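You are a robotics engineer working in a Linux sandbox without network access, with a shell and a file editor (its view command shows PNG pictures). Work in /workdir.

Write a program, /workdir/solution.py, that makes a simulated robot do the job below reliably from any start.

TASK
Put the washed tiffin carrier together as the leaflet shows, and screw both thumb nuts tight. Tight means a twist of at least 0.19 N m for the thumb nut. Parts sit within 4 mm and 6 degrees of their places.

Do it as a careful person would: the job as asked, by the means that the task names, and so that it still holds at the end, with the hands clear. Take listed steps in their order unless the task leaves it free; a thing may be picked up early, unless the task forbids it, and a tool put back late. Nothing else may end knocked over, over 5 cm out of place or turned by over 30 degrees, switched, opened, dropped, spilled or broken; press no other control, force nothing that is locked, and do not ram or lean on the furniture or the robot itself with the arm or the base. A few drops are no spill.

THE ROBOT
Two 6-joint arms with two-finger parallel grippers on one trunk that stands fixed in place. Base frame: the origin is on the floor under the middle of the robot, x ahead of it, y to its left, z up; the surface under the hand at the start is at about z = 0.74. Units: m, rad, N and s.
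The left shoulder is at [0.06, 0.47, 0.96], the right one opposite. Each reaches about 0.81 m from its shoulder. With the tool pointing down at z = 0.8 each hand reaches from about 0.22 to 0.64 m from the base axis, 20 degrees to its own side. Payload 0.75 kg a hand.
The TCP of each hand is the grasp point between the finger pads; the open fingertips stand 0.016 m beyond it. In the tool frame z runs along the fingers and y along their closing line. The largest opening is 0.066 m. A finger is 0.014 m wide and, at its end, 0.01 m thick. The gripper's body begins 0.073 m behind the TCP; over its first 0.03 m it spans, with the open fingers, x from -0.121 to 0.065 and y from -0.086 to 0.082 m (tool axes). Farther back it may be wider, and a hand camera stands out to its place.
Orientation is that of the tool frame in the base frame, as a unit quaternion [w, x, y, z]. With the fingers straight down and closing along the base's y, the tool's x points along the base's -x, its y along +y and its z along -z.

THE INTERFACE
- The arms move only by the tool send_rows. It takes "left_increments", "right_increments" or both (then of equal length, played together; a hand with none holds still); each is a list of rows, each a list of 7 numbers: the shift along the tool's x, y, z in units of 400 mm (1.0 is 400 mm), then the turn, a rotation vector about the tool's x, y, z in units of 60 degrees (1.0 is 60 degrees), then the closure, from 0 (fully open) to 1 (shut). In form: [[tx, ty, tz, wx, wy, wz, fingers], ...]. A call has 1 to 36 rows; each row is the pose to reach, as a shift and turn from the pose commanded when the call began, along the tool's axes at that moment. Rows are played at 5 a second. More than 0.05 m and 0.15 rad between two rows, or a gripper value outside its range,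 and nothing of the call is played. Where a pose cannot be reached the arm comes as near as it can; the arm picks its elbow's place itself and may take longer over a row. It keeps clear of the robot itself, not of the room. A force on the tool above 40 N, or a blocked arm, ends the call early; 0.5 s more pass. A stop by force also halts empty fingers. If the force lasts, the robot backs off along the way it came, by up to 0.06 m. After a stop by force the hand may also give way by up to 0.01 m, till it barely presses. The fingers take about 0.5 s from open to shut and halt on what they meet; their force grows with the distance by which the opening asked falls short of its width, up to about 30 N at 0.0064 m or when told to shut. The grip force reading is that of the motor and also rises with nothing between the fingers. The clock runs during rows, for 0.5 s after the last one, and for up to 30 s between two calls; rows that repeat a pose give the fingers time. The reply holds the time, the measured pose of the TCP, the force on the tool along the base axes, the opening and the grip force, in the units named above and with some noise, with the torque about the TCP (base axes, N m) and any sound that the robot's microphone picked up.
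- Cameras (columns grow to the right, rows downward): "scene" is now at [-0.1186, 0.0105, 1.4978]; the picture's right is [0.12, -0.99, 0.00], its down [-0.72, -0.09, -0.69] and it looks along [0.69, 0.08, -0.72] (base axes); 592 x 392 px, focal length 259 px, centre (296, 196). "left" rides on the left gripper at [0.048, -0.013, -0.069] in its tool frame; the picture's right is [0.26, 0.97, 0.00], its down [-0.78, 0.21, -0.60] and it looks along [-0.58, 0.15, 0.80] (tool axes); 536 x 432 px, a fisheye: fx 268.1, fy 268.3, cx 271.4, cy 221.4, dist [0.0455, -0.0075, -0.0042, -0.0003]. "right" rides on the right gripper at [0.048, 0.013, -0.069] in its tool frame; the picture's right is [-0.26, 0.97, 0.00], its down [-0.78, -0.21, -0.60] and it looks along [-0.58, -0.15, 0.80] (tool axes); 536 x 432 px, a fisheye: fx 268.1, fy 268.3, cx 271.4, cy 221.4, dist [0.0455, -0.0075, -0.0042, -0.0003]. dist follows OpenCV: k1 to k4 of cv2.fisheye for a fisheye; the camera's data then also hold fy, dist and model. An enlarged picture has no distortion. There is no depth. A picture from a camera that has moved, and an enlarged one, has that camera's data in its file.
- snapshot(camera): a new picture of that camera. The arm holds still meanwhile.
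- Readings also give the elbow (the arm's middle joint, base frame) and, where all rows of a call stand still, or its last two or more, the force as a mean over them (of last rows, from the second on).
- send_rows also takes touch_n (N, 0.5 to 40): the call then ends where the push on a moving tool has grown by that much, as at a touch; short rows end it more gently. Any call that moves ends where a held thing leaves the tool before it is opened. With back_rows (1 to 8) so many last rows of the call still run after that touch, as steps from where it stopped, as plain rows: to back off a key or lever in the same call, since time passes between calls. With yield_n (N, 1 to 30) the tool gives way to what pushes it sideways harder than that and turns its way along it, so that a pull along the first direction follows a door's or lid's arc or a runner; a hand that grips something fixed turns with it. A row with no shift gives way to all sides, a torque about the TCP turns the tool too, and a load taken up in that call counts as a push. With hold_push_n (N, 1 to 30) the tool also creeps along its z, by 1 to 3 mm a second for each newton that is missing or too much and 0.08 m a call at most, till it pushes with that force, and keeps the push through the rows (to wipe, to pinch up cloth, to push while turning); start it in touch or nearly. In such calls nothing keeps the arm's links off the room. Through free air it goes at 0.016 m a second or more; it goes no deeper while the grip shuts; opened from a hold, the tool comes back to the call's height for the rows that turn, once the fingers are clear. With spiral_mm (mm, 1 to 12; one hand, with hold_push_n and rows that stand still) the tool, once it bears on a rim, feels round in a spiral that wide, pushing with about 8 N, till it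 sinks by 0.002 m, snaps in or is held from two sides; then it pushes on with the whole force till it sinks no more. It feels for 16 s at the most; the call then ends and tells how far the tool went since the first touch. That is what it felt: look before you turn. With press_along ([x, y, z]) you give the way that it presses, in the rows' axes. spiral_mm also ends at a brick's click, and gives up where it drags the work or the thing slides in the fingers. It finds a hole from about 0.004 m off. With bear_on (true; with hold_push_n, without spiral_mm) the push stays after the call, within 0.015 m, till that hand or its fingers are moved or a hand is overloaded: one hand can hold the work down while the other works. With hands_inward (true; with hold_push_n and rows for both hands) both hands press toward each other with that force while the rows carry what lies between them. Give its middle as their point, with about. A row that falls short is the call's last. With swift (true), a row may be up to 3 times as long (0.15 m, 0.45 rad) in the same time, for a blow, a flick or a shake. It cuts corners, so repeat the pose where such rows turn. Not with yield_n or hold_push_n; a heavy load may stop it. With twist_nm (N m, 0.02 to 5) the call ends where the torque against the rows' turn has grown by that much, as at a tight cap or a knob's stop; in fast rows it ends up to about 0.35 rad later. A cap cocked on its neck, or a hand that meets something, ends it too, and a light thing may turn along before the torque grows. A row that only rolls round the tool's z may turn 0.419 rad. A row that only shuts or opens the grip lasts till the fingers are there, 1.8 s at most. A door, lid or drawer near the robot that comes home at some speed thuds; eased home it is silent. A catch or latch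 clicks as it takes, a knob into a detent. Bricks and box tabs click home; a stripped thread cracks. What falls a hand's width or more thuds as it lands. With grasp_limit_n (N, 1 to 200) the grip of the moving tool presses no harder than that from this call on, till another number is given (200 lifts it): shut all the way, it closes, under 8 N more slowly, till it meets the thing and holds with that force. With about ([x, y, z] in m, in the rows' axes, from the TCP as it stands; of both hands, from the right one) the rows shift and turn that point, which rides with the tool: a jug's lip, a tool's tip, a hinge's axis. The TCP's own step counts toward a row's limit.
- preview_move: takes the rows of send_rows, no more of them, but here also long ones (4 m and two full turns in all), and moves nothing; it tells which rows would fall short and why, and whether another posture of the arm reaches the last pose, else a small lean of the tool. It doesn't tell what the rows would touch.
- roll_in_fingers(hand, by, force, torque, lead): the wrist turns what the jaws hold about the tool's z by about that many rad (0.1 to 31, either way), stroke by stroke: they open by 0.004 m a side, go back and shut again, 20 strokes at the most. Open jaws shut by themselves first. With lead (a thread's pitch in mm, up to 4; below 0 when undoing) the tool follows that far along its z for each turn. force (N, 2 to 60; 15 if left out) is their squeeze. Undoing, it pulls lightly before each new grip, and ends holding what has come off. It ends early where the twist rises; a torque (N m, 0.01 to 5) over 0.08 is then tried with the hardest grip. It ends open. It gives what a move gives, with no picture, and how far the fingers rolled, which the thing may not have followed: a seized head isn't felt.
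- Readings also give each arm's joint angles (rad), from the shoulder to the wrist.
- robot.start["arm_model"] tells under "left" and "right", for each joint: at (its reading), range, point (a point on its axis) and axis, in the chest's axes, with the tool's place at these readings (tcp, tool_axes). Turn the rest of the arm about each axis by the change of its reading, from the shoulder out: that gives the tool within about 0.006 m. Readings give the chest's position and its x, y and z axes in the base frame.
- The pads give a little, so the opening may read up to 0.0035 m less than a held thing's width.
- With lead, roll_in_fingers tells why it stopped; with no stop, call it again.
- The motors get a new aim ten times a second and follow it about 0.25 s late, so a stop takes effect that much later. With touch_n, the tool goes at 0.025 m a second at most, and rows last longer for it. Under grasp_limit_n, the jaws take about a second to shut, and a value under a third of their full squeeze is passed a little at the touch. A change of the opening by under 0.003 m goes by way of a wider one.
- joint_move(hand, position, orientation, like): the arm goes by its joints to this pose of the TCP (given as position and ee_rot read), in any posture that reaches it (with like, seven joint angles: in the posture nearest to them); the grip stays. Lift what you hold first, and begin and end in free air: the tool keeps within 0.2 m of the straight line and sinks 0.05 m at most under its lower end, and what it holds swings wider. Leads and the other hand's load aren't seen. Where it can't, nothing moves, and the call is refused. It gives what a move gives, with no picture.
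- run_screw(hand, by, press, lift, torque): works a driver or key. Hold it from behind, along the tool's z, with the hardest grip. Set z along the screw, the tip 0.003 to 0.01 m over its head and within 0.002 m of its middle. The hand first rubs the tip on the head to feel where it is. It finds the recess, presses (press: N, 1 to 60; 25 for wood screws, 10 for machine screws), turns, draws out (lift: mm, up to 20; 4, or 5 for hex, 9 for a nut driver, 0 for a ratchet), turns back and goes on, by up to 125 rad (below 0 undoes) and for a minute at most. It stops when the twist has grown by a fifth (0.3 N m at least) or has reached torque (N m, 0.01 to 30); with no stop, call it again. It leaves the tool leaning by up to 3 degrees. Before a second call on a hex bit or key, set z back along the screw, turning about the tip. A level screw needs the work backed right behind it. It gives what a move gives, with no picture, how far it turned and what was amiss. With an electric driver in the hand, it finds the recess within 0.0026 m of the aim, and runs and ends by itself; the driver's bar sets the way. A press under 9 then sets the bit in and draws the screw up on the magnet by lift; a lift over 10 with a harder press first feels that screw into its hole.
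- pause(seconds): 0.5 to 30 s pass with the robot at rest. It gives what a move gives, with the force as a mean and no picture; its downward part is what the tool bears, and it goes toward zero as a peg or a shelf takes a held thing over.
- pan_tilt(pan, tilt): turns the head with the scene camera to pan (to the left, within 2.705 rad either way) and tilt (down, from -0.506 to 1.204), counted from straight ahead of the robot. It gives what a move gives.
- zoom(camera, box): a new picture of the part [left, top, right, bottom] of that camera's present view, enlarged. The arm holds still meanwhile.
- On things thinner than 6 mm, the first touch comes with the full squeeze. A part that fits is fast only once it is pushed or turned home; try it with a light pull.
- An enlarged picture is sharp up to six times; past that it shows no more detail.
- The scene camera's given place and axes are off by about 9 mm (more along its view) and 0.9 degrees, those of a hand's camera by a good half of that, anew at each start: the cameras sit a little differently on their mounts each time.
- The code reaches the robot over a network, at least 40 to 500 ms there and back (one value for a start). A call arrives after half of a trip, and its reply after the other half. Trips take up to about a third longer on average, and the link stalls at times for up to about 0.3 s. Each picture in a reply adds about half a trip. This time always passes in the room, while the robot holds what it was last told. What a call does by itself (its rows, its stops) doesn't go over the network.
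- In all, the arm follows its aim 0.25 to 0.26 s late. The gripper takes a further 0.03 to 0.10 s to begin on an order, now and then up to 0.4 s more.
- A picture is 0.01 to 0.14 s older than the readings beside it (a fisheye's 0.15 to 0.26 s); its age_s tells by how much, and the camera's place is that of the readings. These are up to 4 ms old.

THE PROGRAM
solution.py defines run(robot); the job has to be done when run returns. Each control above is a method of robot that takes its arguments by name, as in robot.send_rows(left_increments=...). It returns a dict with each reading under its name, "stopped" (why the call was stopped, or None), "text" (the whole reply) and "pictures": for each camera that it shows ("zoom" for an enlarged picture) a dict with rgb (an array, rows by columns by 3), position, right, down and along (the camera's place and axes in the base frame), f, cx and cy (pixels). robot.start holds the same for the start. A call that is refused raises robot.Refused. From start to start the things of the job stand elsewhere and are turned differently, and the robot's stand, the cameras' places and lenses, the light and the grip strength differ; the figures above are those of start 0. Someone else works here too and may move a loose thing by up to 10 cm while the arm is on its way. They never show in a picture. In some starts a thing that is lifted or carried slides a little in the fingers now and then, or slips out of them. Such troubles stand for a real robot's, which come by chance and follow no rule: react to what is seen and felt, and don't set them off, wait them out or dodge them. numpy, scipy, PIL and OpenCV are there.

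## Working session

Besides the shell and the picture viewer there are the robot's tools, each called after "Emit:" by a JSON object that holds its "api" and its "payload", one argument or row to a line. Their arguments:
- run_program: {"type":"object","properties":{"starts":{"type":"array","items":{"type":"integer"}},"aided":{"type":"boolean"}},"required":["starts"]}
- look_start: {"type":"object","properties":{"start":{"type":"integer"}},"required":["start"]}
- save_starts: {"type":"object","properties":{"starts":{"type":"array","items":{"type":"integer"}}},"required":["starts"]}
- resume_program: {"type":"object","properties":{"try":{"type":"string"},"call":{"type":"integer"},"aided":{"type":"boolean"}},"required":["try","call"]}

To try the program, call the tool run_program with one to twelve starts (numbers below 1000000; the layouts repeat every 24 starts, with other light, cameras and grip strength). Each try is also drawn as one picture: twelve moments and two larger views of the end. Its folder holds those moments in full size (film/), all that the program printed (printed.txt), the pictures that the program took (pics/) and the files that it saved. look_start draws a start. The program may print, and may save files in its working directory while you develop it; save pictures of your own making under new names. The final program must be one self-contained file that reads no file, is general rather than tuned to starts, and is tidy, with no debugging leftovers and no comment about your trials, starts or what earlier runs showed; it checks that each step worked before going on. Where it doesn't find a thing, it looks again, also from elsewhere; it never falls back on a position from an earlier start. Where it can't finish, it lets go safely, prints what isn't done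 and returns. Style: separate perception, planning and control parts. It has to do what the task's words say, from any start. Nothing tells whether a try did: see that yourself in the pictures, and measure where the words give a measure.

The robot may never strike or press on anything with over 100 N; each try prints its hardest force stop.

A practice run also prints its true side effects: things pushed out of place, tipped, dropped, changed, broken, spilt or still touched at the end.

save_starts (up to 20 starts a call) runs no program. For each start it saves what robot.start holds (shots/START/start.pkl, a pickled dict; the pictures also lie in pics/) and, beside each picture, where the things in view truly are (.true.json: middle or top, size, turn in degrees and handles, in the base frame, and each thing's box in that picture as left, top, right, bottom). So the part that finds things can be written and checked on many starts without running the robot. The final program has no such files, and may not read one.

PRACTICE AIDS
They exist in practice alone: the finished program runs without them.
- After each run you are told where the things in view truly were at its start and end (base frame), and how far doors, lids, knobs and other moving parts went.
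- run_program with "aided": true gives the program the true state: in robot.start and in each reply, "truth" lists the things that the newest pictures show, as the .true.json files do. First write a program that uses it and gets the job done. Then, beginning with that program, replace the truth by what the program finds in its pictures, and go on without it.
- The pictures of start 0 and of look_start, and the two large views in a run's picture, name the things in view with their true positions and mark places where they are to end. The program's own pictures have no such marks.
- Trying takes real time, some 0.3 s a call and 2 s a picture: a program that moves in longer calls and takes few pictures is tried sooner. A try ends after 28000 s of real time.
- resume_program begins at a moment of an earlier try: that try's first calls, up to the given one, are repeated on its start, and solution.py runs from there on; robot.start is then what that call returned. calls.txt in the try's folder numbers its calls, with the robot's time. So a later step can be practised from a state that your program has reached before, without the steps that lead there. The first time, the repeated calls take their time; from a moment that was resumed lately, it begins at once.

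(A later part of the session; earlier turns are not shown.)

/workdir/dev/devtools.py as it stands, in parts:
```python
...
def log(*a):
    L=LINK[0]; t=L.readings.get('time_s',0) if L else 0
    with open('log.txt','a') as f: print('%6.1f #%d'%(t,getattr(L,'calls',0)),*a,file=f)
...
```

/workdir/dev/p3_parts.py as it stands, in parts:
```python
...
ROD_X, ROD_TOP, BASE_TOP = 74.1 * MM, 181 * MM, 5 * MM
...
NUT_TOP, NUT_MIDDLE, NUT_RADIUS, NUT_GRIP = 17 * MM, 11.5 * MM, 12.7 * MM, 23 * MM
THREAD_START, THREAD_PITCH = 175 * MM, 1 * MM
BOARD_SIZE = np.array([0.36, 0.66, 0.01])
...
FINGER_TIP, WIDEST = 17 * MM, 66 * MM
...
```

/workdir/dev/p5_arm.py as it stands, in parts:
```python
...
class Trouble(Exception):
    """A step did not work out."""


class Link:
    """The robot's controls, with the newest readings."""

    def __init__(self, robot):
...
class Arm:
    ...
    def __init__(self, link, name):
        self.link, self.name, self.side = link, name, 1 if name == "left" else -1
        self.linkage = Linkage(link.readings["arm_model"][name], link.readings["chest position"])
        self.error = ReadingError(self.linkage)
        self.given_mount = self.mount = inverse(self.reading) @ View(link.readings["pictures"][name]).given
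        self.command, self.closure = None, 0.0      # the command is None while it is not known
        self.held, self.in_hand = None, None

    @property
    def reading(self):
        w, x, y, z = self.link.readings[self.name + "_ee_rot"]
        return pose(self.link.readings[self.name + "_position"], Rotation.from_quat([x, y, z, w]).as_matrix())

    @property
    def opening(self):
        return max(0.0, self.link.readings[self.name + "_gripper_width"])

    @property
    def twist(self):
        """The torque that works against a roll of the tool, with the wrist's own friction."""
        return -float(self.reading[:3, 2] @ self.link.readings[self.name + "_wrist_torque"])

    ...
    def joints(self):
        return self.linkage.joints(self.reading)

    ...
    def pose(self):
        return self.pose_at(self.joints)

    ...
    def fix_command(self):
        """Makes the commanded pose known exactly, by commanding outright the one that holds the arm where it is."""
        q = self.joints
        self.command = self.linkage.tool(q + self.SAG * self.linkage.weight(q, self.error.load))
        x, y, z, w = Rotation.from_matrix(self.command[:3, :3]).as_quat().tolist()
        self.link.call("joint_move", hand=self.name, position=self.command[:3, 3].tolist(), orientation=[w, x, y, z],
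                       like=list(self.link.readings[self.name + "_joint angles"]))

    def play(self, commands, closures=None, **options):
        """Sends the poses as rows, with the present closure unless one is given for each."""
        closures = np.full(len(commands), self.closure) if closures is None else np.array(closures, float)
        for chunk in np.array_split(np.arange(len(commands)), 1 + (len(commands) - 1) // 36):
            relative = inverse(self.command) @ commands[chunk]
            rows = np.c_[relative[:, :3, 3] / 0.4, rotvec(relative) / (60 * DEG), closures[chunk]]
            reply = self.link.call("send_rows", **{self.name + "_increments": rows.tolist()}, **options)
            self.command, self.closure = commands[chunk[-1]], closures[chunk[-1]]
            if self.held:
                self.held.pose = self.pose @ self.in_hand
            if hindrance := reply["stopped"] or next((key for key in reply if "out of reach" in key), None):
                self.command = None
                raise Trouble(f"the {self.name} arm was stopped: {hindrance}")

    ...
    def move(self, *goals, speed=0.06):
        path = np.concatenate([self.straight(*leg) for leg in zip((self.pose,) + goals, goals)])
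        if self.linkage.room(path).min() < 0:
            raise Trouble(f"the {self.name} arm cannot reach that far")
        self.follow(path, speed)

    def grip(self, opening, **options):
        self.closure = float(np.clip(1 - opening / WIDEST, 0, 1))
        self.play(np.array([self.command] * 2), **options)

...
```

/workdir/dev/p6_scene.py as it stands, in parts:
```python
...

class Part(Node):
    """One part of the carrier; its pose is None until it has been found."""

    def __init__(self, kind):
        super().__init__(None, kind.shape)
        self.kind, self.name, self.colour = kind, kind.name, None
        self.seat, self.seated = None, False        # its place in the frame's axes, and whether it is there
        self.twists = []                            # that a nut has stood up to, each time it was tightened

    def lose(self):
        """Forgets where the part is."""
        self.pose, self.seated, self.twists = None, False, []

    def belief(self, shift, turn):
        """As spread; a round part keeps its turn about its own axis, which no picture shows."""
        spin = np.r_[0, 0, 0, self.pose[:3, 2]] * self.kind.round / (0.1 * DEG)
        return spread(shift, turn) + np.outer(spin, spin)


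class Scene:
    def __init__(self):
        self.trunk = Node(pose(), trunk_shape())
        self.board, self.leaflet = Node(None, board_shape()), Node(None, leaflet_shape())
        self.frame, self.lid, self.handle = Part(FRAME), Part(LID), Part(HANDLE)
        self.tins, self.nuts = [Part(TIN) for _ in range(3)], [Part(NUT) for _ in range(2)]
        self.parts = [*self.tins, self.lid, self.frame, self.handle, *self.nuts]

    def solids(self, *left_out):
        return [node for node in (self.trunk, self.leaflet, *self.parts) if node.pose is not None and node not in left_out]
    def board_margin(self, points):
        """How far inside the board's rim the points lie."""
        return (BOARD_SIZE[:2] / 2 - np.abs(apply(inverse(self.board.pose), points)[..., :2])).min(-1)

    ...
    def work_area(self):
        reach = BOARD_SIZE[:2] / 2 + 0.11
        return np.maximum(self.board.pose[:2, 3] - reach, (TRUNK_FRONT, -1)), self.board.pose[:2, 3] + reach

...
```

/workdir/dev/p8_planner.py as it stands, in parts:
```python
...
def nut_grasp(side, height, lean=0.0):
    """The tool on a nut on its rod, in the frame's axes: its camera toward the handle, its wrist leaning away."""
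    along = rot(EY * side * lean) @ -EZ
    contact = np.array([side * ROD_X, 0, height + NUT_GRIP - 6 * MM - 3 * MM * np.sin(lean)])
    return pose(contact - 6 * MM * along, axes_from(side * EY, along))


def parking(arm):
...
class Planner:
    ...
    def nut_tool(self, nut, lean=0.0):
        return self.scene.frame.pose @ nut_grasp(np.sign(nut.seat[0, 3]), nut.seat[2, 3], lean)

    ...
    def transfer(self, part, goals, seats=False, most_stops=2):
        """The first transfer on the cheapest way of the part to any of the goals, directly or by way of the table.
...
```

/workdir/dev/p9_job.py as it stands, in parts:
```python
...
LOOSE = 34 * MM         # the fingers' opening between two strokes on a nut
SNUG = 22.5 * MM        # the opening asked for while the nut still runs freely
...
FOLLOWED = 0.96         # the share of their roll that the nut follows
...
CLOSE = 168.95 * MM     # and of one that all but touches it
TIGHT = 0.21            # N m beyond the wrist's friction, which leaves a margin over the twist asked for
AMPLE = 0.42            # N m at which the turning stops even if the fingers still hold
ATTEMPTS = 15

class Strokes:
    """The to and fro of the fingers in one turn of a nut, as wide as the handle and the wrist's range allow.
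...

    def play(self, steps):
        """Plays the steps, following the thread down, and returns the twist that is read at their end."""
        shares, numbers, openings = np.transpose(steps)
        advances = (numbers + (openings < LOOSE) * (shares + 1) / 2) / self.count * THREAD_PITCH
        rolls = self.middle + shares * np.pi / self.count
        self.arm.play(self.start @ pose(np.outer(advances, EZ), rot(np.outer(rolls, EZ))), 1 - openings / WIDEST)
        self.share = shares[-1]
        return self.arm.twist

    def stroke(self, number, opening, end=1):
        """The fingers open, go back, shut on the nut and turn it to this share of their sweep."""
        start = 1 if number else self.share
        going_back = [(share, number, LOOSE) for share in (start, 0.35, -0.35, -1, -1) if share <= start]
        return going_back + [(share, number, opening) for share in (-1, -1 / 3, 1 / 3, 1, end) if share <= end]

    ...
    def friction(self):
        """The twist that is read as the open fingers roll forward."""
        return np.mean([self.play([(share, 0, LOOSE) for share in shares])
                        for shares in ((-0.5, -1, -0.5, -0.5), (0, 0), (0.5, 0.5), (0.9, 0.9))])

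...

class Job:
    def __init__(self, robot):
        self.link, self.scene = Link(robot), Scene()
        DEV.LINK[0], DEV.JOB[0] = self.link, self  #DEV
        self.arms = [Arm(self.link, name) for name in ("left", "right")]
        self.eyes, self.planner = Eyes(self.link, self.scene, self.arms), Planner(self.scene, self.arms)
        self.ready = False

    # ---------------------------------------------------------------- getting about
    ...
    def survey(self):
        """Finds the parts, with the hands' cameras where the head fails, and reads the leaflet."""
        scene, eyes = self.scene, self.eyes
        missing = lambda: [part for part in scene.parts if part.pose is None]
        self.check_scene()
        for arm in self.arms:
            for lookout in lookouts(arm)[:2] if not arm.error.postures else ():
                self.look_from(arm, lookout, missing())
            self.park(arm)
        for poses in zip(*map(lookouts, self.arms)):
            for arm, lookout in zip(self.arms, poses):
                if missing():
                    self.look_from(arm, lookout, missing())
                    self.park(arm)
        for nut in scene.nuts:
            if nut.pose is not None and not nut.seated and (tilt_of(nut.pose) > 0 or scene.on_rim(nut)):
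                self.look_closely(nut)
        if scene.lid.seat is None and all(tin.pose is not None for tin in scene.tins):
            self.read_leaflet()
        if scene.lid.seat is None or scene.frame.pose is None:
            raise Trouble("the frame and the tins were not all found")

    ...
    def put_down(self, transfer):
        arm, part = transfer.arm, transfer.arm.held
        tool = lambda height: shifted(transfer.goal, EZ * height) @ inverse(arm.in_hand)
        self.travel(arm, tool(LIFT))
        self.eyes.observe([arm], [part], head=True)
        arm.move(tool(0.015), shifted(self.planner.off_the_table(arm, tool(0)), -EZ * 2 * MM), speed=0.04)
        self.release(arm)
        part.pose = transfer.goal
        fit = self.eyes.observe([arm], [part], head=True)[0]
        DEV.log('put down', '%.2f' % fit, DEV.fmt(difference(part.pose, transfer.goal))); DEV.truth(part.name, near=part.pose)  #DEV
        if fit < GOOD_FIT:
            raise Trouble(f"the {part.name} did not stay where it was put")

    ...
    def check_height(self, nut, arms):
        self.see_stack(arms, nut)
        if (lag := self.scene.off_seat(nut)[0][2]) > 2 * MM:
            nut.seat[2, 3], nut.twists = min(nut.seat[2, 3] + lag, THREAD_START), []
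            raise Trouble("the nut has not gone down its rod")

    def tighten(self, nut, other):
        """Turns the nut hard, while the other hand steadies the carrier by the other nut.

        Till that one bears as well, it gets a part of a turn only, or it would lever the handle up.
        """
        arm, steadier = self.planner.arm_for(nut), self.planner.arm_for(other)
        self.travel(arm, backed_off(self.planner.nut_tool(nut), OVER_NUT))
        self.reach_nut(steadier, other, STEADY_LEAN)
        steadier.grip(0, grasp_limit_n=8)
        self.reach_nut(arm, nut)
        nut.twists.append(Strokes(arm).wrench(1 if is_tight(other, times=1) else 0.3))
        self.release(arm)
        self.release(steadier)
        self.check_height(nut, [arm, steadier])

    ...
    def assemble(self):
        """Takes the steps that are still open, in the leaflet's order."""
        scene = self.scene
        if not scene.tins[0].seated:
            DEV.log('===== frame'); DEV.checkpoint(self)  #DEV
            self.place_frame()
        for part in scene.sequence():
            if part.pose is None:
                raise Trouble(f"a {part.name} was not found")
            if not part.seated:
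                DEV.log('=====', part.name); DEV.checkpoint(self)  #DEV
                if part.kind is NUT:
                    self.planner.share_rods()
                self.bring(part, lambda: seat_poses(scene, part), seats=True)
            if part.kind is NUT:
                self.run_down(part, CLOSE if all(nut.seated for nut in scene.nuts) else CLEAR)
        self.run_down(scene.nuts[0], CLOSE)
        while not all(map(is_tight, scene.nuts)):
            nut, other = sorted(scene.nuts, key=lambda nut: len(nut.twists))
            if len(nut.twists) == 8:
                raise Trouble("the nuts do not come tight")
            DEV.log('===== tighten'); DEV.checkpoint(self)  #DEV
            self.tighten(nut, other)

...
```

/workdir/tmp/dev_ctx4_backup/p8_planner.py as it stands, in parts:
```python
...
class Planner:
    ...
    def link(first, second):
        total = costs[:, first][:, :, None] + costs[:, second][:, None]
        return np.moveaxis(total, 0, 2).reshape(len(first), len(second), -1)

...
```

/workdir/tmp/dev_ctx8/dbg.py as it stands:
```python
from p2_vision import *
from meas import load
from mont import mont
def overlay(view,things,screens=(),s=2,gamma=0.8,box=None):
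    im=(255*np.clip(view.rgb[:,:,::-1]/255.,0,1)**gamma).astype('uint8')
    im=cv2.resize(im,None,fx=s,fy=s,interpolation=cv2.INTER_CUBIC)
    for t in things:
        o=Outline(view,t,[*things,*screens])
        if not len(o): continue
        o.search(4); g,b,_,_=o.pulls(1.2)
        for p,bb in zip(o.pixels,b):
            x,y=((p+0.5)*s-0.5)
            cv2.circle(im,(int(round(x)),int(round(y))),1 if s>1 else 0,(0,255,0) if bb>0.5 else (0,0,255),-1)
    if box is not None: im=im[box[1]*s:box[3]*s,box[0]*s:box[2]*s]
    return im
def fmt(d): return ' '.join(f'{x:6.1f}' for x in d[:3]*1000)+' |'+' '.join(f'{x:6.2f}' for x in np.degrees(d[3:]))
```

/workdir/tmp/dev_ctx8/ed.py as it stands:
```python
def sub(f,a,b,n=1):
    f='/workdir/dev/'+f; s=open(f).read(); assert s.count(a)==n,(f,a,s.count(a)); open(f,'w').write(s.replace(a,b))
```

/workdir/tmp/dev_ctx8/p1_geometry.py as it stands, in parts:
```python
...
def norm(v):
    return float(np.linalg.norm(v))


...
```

```bash
cd /workdir/dev; cp p9_job.py /workdir/tmp/p9_before_twist.py; cat ed.py; python - <<'E'
from ed import sub
sub('p5_arm.py','''    """A step did not work out."""
''','''    """A step did not work out."""


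class Resistance(Trouble):
    """A turn was ended by the twist at which it was to stop."""
''')
sub('p5_arm.py','''                raise Trouble(f"the {self.name} arm was stopped: {hindrance}")''','''                raise (Resistance if "torque grew" in hindrance else Trouble)(f"the {self.name} arm was stopped: {hindrance}")''')
sub('p5_arm.py','''    @property
    def twist(self):
        """The torque that works against a roll of the tool, with the wrist's own friction."""
        return -float(self.reading[:3, 2] @ self.link.readings[self.name + "_wrist_torque"])

''','''    twist = property(lambda self: -float(self.reading[:3, 2] @ self.link.readings[self.name + "_wrist_torque"]))  #DEV
''')
sub('p8_planner.py','''    """The tool on a nut on its rod, in the frame's axes: its camera toward the handle, its wrist leaning away."""
    along = rot(EY * side * lean) @ -EZ
    contact = np.array([side * ROD_X, 0, height + NUT_GRIP - 6 * MM - 3 * MM * np.sin(lean)])''','''    """The tool on a nut on its rod, in the frame's axes: its camera toward the handle, its wrist leaning away.

    Leaning fingers hold the nut higher up, or their lower corners would pinch the handle's foot as well.
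    """
    along = rot(EY * side * lean) @ -EZ
    contact = np.array([side * ROD_X, 0, height + NUT_GRIP - 6 * MM + 4 * MM * np.sin(lean)])''')
sub('p6_scene.py','''        self.twists = []                            # that a nut has stood up to, each time it was tightened
''','''        self.held_out = []                          # whether a nut stood up to the full twist, each time it was turned
''')
sub('p6_scene.py','self.pose, self.seated, self.twists = None, False, []','self.pose, self.seated, self.held_out = None, False, []')
sub('p6_scene.py','''        self.parts = [*self.tins, self.lid, self.frame, self.handle, *self.nuts]
''','''        self.parts = [*self.tins, self.lid, self.frame, self.handle, *self.nuts]
        self.side_margin = STRAY        # how far beside the board parts are sought
''')
sub('p6_scene.py','''        reach = BOARD_SIZE[:2] / 2 + 0.11
''','''        reach = BOARD_SIZE[:2] / 2 + (STRAY, self.side_margin)
''')
sub('p6_scene.py','''

class Part(Node):''','''
STRAY = 0.11        # how far from the board, or from where it was put, a part is first sought


class Part(Node):''')
sub('p9_job.py','''TIGHT = 0.21            # N m beyond the wrist's friction, which leaves a margin over the twist asked for
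AMPLE = 0.42            # N m at which the turning stops even if the fingers still hold
''','''FULL_TWIST = 0.25       # N m at which the turning stops: a third more than what counts as tight
''')
a=open('p9_job.py').read(); i=a.index('    def play(self, steps):'); j=a.index('class Job:')
a=a[:i]+'''    def play(self, steps, **options):
        """Plays the steps, following the thread down."""
        shares, numbers, openings = np.transpose(steps)
        advances = (numbers + (openings < LOOSE) * (shares + 1) / 2) / self.count * THREAD_PITCH
        rolls = self.middle + shares * np.pi / self.count
        self.arm.play(self.start @ pose(np.outer(advances, EZ), rot(np.outer(rolls, EZ))), 1 - openings / WIDEST, **options)

    @staticmethod
    def new_grip(number, opening):
        """The fingers open, go back and shut on the nut."""
        return [(share, number, LOOSE) for share in (1, 0.35, -0.35, -1, -1)[0 if number else 2:]] + [(-1, number, opening)]

    def spin(self, turns):
        """Turns a nut that runs freely by about so many turns; returns by how many."""
        strokes, steps = max(1, round(turns * self.count / FOLLOWED)), []
        for number in range(strokes):
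            steps += self.new_grip(number, SNUG) + [(share, number, SNUG) for share in (-1 / 3, 1 / 3, 1, 1)]
        self.play(steps + [(share, strokes, LOOSE) for share in (1, 0.5, 0, 0)])
        return strokes * FOLLOWED / self.count

    def wrench(self, turns):
        """Turns the nut slowly and hard, by so many turns at most; tells whether it stood up to the full twist."""
        place = self.arm.reading[:2, 3]
        for number in range(int(np.ceil(turns * self.count))):
            self.play(self.new_grip(number, 0) + [(-1, number, 0)])
            try:
                before = self.arm.joints[5]  #DEV
                self.play([(share, number, 0) for share in np.linspace(-0.75, 1, 8)], twist_nm=FULL_TWIST)
                DEV.stroke(self.arm, number, before, place, '')  #DEV
            except Resistance:
                DEV.stroke(self.arm, number, before, place, 'STOP')  #DEV
                self.arm.fix_command()
                return True
            if norm(self.arm.reading[:2, 3] - place) > 3.5 * MM:     # the fingers begin to walk off the nut
                break
        return False


def is_tight(nut, times=2):
    """Whether the nut stood up to the full twist the last so many times that it was turned."""
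    return sum(nut.held_out[-times:]) == times


'''+a[j:]
open('p9_job.py','w').write(a)
sub('p9_job.py','nut.seat[2, 3], nut.twists = min','nut.seat[2, 3], nut.held_out = min')
sub('p9_job.py','''        nut.twists.append(Strokes(arm).wrench(1 if is_tight(other, times=1) else 0.3))
''','''        nut.held_out.append(Strokes(arm).wrench(1 if is_tight(other, times=1) else 0.25))
        arm.grip(LOOSE)
        arm.move(self.planner.nut_tool(nut))
''')
sub('p9_job.py','''key=lambda nut: len(nut.twists))
            if len(nut.twists) == 8:''','''key=lambda nut: len(nut.held_out))
            if len(nut.held_out) == 8:''')
sub('p9_job.py','''        for nut in scene.nuts:
            if nut.pose is not None and not nut.seated and (tilt_of''','''        if missing():
            scene.side_margin = min(scene.side_margin + 0.08, 0.35)
        for nut in scene.nuts:
            if nut.pose is not None and not nut.seated and (tilt_of''')
sub('p9_job.py','''        part.pose = transfer.goal
        fit =''','''        part.pose = transfer.goal
        self.scene.side_margin = max(self.scene.side_margin, STRAY - self.scene.board_margin(part.pose[:3, 3]))
        fit =''')
open('devtools.py','a').write('''def stroke(arm,number,before,place,tag):
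    r=arm.link.readings; y=[u['yaw'] for u in r.get('truth') or [] if 'nut' in u['name'] and np.linalg.norm(arm.pose[:3,3]-u['centre'])<0.05]
    other='left' if arm.name=='right' else 'right'
    log('stroke',arm.name,number,tag,(r['stopped'] or '')[11:16],'rolled %.0f'%np.degrees(arm.joints[5]-before),'twist %.2f'%arm.twist,'aside %.1f'%(np.linalg.norm(arm.reading[:2,3]-place)*1000),'w %.1f other %.1f'%(arm.opening*1000,r[other+'_gripper_width']*1000),'yaw',y)
''')
E
grep -n "twists" *.py | grep -v "^x_"; cat sol_dev.py; sed -n '/^def probe/,/^def stroke/p' devtools.py | head -3; ls /workdir/runs/035_start81/*.pkl; grep -n "X phase 1" /workdir/runs/035_start81/log.txt
```

```text
def sub(f,a,b,n=1):
    f='/workdir/dev/'+f; s=open(f).read(); assert s.count(a)==n,(f,a,s.count(a)); open(f,'w').write(s.replace(a,b))
import sys,os; os.environ['OMP_NUM_THREADS']=os.environ['OPENBLAS_NUM_THREADS']='1'; sys.path.insert(0,'/workdir/dev')
from p9_job import *
def probe(G):
    """Undoes each nut in small steps and logs the twist."""
    job=JOB[0]
/workdir/runs/035_start81/state115.pkl
/workdir/runs/035_start81/state147.pkl
/workdir/runs/035_start81/state179.pkl
/workdir/runs/035_start81/state211.pkl
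/workdir/runs/035_start81/state312.pkl
/workdir/runs/035_start81/state410.pkl
/workdir/runs/035_start81/state504.pkl
/workdir/runs/035_start81/state52.pkl
/workdir/runs/035_start81/state563.pkl
/workdir/runs/035_start81/state598.pkl
/workdir/runs/035_start81/state649.pkl
/workdir/runs/035_start81/state83.pkl
/workdir/runs/035_start81/states.pkl
/workdir/runs/035_start81/tape.pkl
505:1102.0 #410 X phase 1 {'left': 5.52, 'right': 5.52}
```

```bash
cd /workdir; ls; ls dev; wc -l dev/p*.py; cat dev/devtools.py
```

```text
dev
pics
runs
shots
solution.py
start0
tmp
__pycache__
a_dither.py
a_prof.py
ang.py
base.py
bench.py
build.py
calib.py
cyc.py
dbg.py
det.py
devtools.py
ed.py
fake.py
header.txt
hts.py
hz.py
ident.py
kin.py
lag.py
meas.py
mock.py
mont.py
off.py
off2.py
p1_geometry.py
p2_vision.py
p3_parts.py
p4_linkage.py
p5_arm.py
p6_scene.py
p7_eyes.py
p8_planner.py
p9_job.py
ramp.py
replay.py
shapes_param.py
snd.py
snd2.py
sol_dev.py
st.py
stead.py
strokes.py
t_clear.py
t_exec.py
t_f.py
t_hand.py
t_level.py
t_nuts.py
t_plan.py
t_st.py
t_survey.py
t_trunk.py
t_why.py
tp.sh
tr.py
tr2.py
trunkgap.py
turns.py
x_bare.py
x_cycle.py
x_dither.py
x_prof.py
x_spiral.py
zst.py
zst2.py
   108 dev/p1_geometry.py
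   442 dev/p2_vision.py
   188 dev/p3_parts.py
    83 dev/p4_linkage.py
   221 dev/p5_arm.py
   308 dev/p6_scene.py
   220 dev/p7_eyes.py
   416 dev/p8_planner.py
   468 dev/p9_job.py
  2454 total
import os,cv2,numpy as np,time,pickle
from dbg import overlay,fmt
N=[0]; LINK=[None]; SHOW=[True]
def log(*a):
    L=LINK[0]; t=L.readings.get('time_s',0) if L else 0
    with open('log.txt','a') as f: print('%6.1f #%d'%(t,getattr(L,'calls',0)),*a,file=f)
def show(view,things,screens,tag):
    if not SHOW[0]: return
    N[0]+=1; os.makedirs('ov',exist_ok=True)
    cv2.imwrite(f'ov/{N[0]:03d}_{tag}.jpg',overlay(view,things,screens,s=2 if view.size[0]<700 else 1),[1,88]); log('   picture',N[0])
def truth(name,zmin=0,near=None):
    L=LINK[0]
    for t in L.readings.get('truth',[]) or []:
        if name in t['name'] and t['centre'][2]>zmin and (near is None or np.linalg.norm(near[:3,3]-t['centre'])<(0.12 if name=='frame' else 0.055)): log('   truth',t['name'],t['centre'],t.get('yaw'),t.get('tilt'),t.get('foot_top_z'))
TROUBLES=[0,7]
def troubled():
    TROUBLES[0]+=1
    if TROUBLES[0]>=TROUBLES[1]: raise End('too many troubles')
def state(job):
    S=job.scene
    return dict(parts=[{k:v for k,v in vars(p).items() if k not in('kind','shape')} for p in S.parts],order=[S.parts.index(t) for t in S.tins],board=S.board.pose,trunk=S.trunk.pose,leaflet=S.leaflet.pose,whole=job.eyes.whole,nuts=[S.parts.index(t) for t in S.nuts],
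        arms=[{k:(S.parts.index(v) if k=='held' and v else v) for k,v in vars(a).items() if k!='link'} for a in job.arms],calls=job.link.calls,readings={k:v for k,v in job.link.readings.items() if k in('arm_model','chest position','pictures')})
JOB=[None]
def dump(tag,**info):
    """Appends the state before a perception step to states.pkl."""
    job=JOB[0]
    if job is None or not SHOW[0]: return
    st=state(job); st['whole']=job.eyes.whole.camera.pose; st['readings']=None; S=job.scene
    ix=lambda v:[ix(x) for x in v] if isinstance(v,(list,tuple)) else S.parts.index(v) if any(v is p for p in S.parts) else job.arms.index(v) if any(v is a for a in job.arms) else v
    with open('states.pkl','ab') as f: pickle.dump((tag,job.link.calls,{k:ix(v) for k,v in info.items()},st),f)
def states(folder):
    with open(folder+'/states.pkl','rb') as f:
        while True:
            try: yield pickle.load(f)
            except EOFError: return
def checkpoint(job):
    job.eyes.whole._maps={}
def restore(job,st):
    S=job.scene; S.trunk.pose=st.get('trunk',S.trunk.pose); S.board.pose=st['board']; S.leaflet.pose=st['leaflet']; job.eyes.whole=st['whole']; job.eyes.whole.name='scene'; job.link.calls=st['calls']
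    for p,d in zip(S.parts,st['parts']): vars(p).update(d)
    S.tins=[S.parts[i] for i in st['order']]; S.nuts=[S.parts[i] for i in st['nuts']]
    for a,d in zip(job.arms,st['arms']):
        vars(a).update(d)
        if d['held'] is not None: a.held=S.parts[d['held']]
class Recorder:
    """Wraps the robot and writes every reply to tape.pkl."""
    def __init__(s,robot):
        s.robot=robot; s.Refused=robot.Refused; s.start=robot.start; s.f=open('tape.pkl','wb'); s.put('start',{},robot.start)
    def put(s,name,args,r):
        r=dict(r); r['pictures']={k:dict(p,rgb=cv2.imencode('.png',np.asarray(p['rgb']))[1]) for k,p in (r.get('pictures') or {}).items()}
        pickle.dump((name,args,r),s.f); s.f.flush()
    def __getattr__(s,name):
        def call(**a):
            r=getattr(s.robot,name)(**a); s.put(name,a,r); return r
        return call
def tape(folder):
    out=[]
    with open(folder+'/tape.pkl','rb') as f:
        while True:
            try: out.append(pickle.load(f))
            except EOFError: return out
def unpack(r): return dict(r,pictures={k:dict(p,rgb=cv2.imdecode(p['rgb'],1)) for k,p in r['pictures'].items()})
class End(BaseException): pass
class Replay:
    class Refused(Exception): pass
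    def __init__(s,folder,first=0,last=10**9):
        s.T=tape(folder); s.start=dict(unpack(s.T[0][2])); s.i=first; s.last=min(last,len(s.T)-1)
        for n,a,r in s.T[1:first+1]: s.start.update({k:v for k,v in r.items() if k!='pictures'})
    def __getattr__(s,name):
        def call(**a):
            s.i+=1
            if s.i>s.last: raise End('end of tape')
            n,_,r=s.T[s.i]
            if n!=name: raise End(f'tape has {n} at {s.i}, asked {name}')
            return unpack(r)
        return call
def resume(Job,robot,folder,call,first=None):
    st=pickle.load(open(f'/workdir/runs/{folder}/state{call}.pkl','rb')); R=Recorder(robot)
    now=dict(robot.start); R.start=dict(now,**{k:v for k,v in Replay('/workdir/runs/'+(first or folder)).start.items()})
    job=Job(R); job.link.readings.update(now); restore(job,st); return job
PROBE=[True]
def probe(G):
    """Undoes each nut in small steps and logs the twist."""
    job=JOB[0]
    if not PROBE[0] or job.left_undone() or not job.link.robot.start.get('truth'): return
    log('===== probe')
    for nut,other in (job.scene.nuts,job.scene.nuts[::-1]):
        arm,steadier=job.planner.arm_for(nut),job.planner.arm_for(other)
        job.travel(arm,G['backed_off'](job.planner.nut_tool(nut),G['OVER_NUT'])); job.reach_nut(steadier,other,G['STEADY_LEAN']); steadier.grip(0,grasp_limit_n=8); job.reach_nut(arm,nut)
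        S=G['Strokes'](arm); L=G['LOOSE']
        f=np.mean([S.play([(s,0,L) for s in ss]) for ss in ((0.5,1,0.5,0.5),(0,0),(-0.5,-0.5))])
        for k in range(3):
            S.play([(s,0,L) for s in (-0.35,0.35,1,1)]+[(1,0,0)]*2); out=[]
            for s in (0.7,0.4,0,-0.5,-1):
                t=S.play([(s,0,0)]*2)-f
                y=[u['yaw'] for u in job.link.readings['truth'] if 'nut' in u['name'] and np.linalg.norm(arm.pose[:3,3]-u['centre'])<0.05]
                out.append('%.2f@%s'%(t,y and int(y[0])))
            log('undo',arm.name,k,'f %.2f'%f,' '.join(out)); S.play([(-1,0,L)]*2)
        S.let_go(0); job.release(arm); job.release(steadier)
def stroke(arm,number,before,place,tag):
    r=arm.link.readings; y=[u['yaw'] for u in r.get('truth') or [] if 'nut' in u['name'] and np.linalg.norm(arm.pose[:3,3]-u['centre'])<0.05]
    other='left' if arm.name=='right' else 'right'
    log('stroke',arm.name,number,tag,(r['stopped'] or '')[11:16],'rolled %.0f'%np.degrees(arm.joints[5]-before),'twist %.2f'%arm.twist,'aside %.1f'%(np.linalg.norm(arm.reading[:2,3]-place)*1000),'w %.1f other %.1f'%(arm.opening*1000,r[other+'_gripper_width']*1000),'yaw',y)
```

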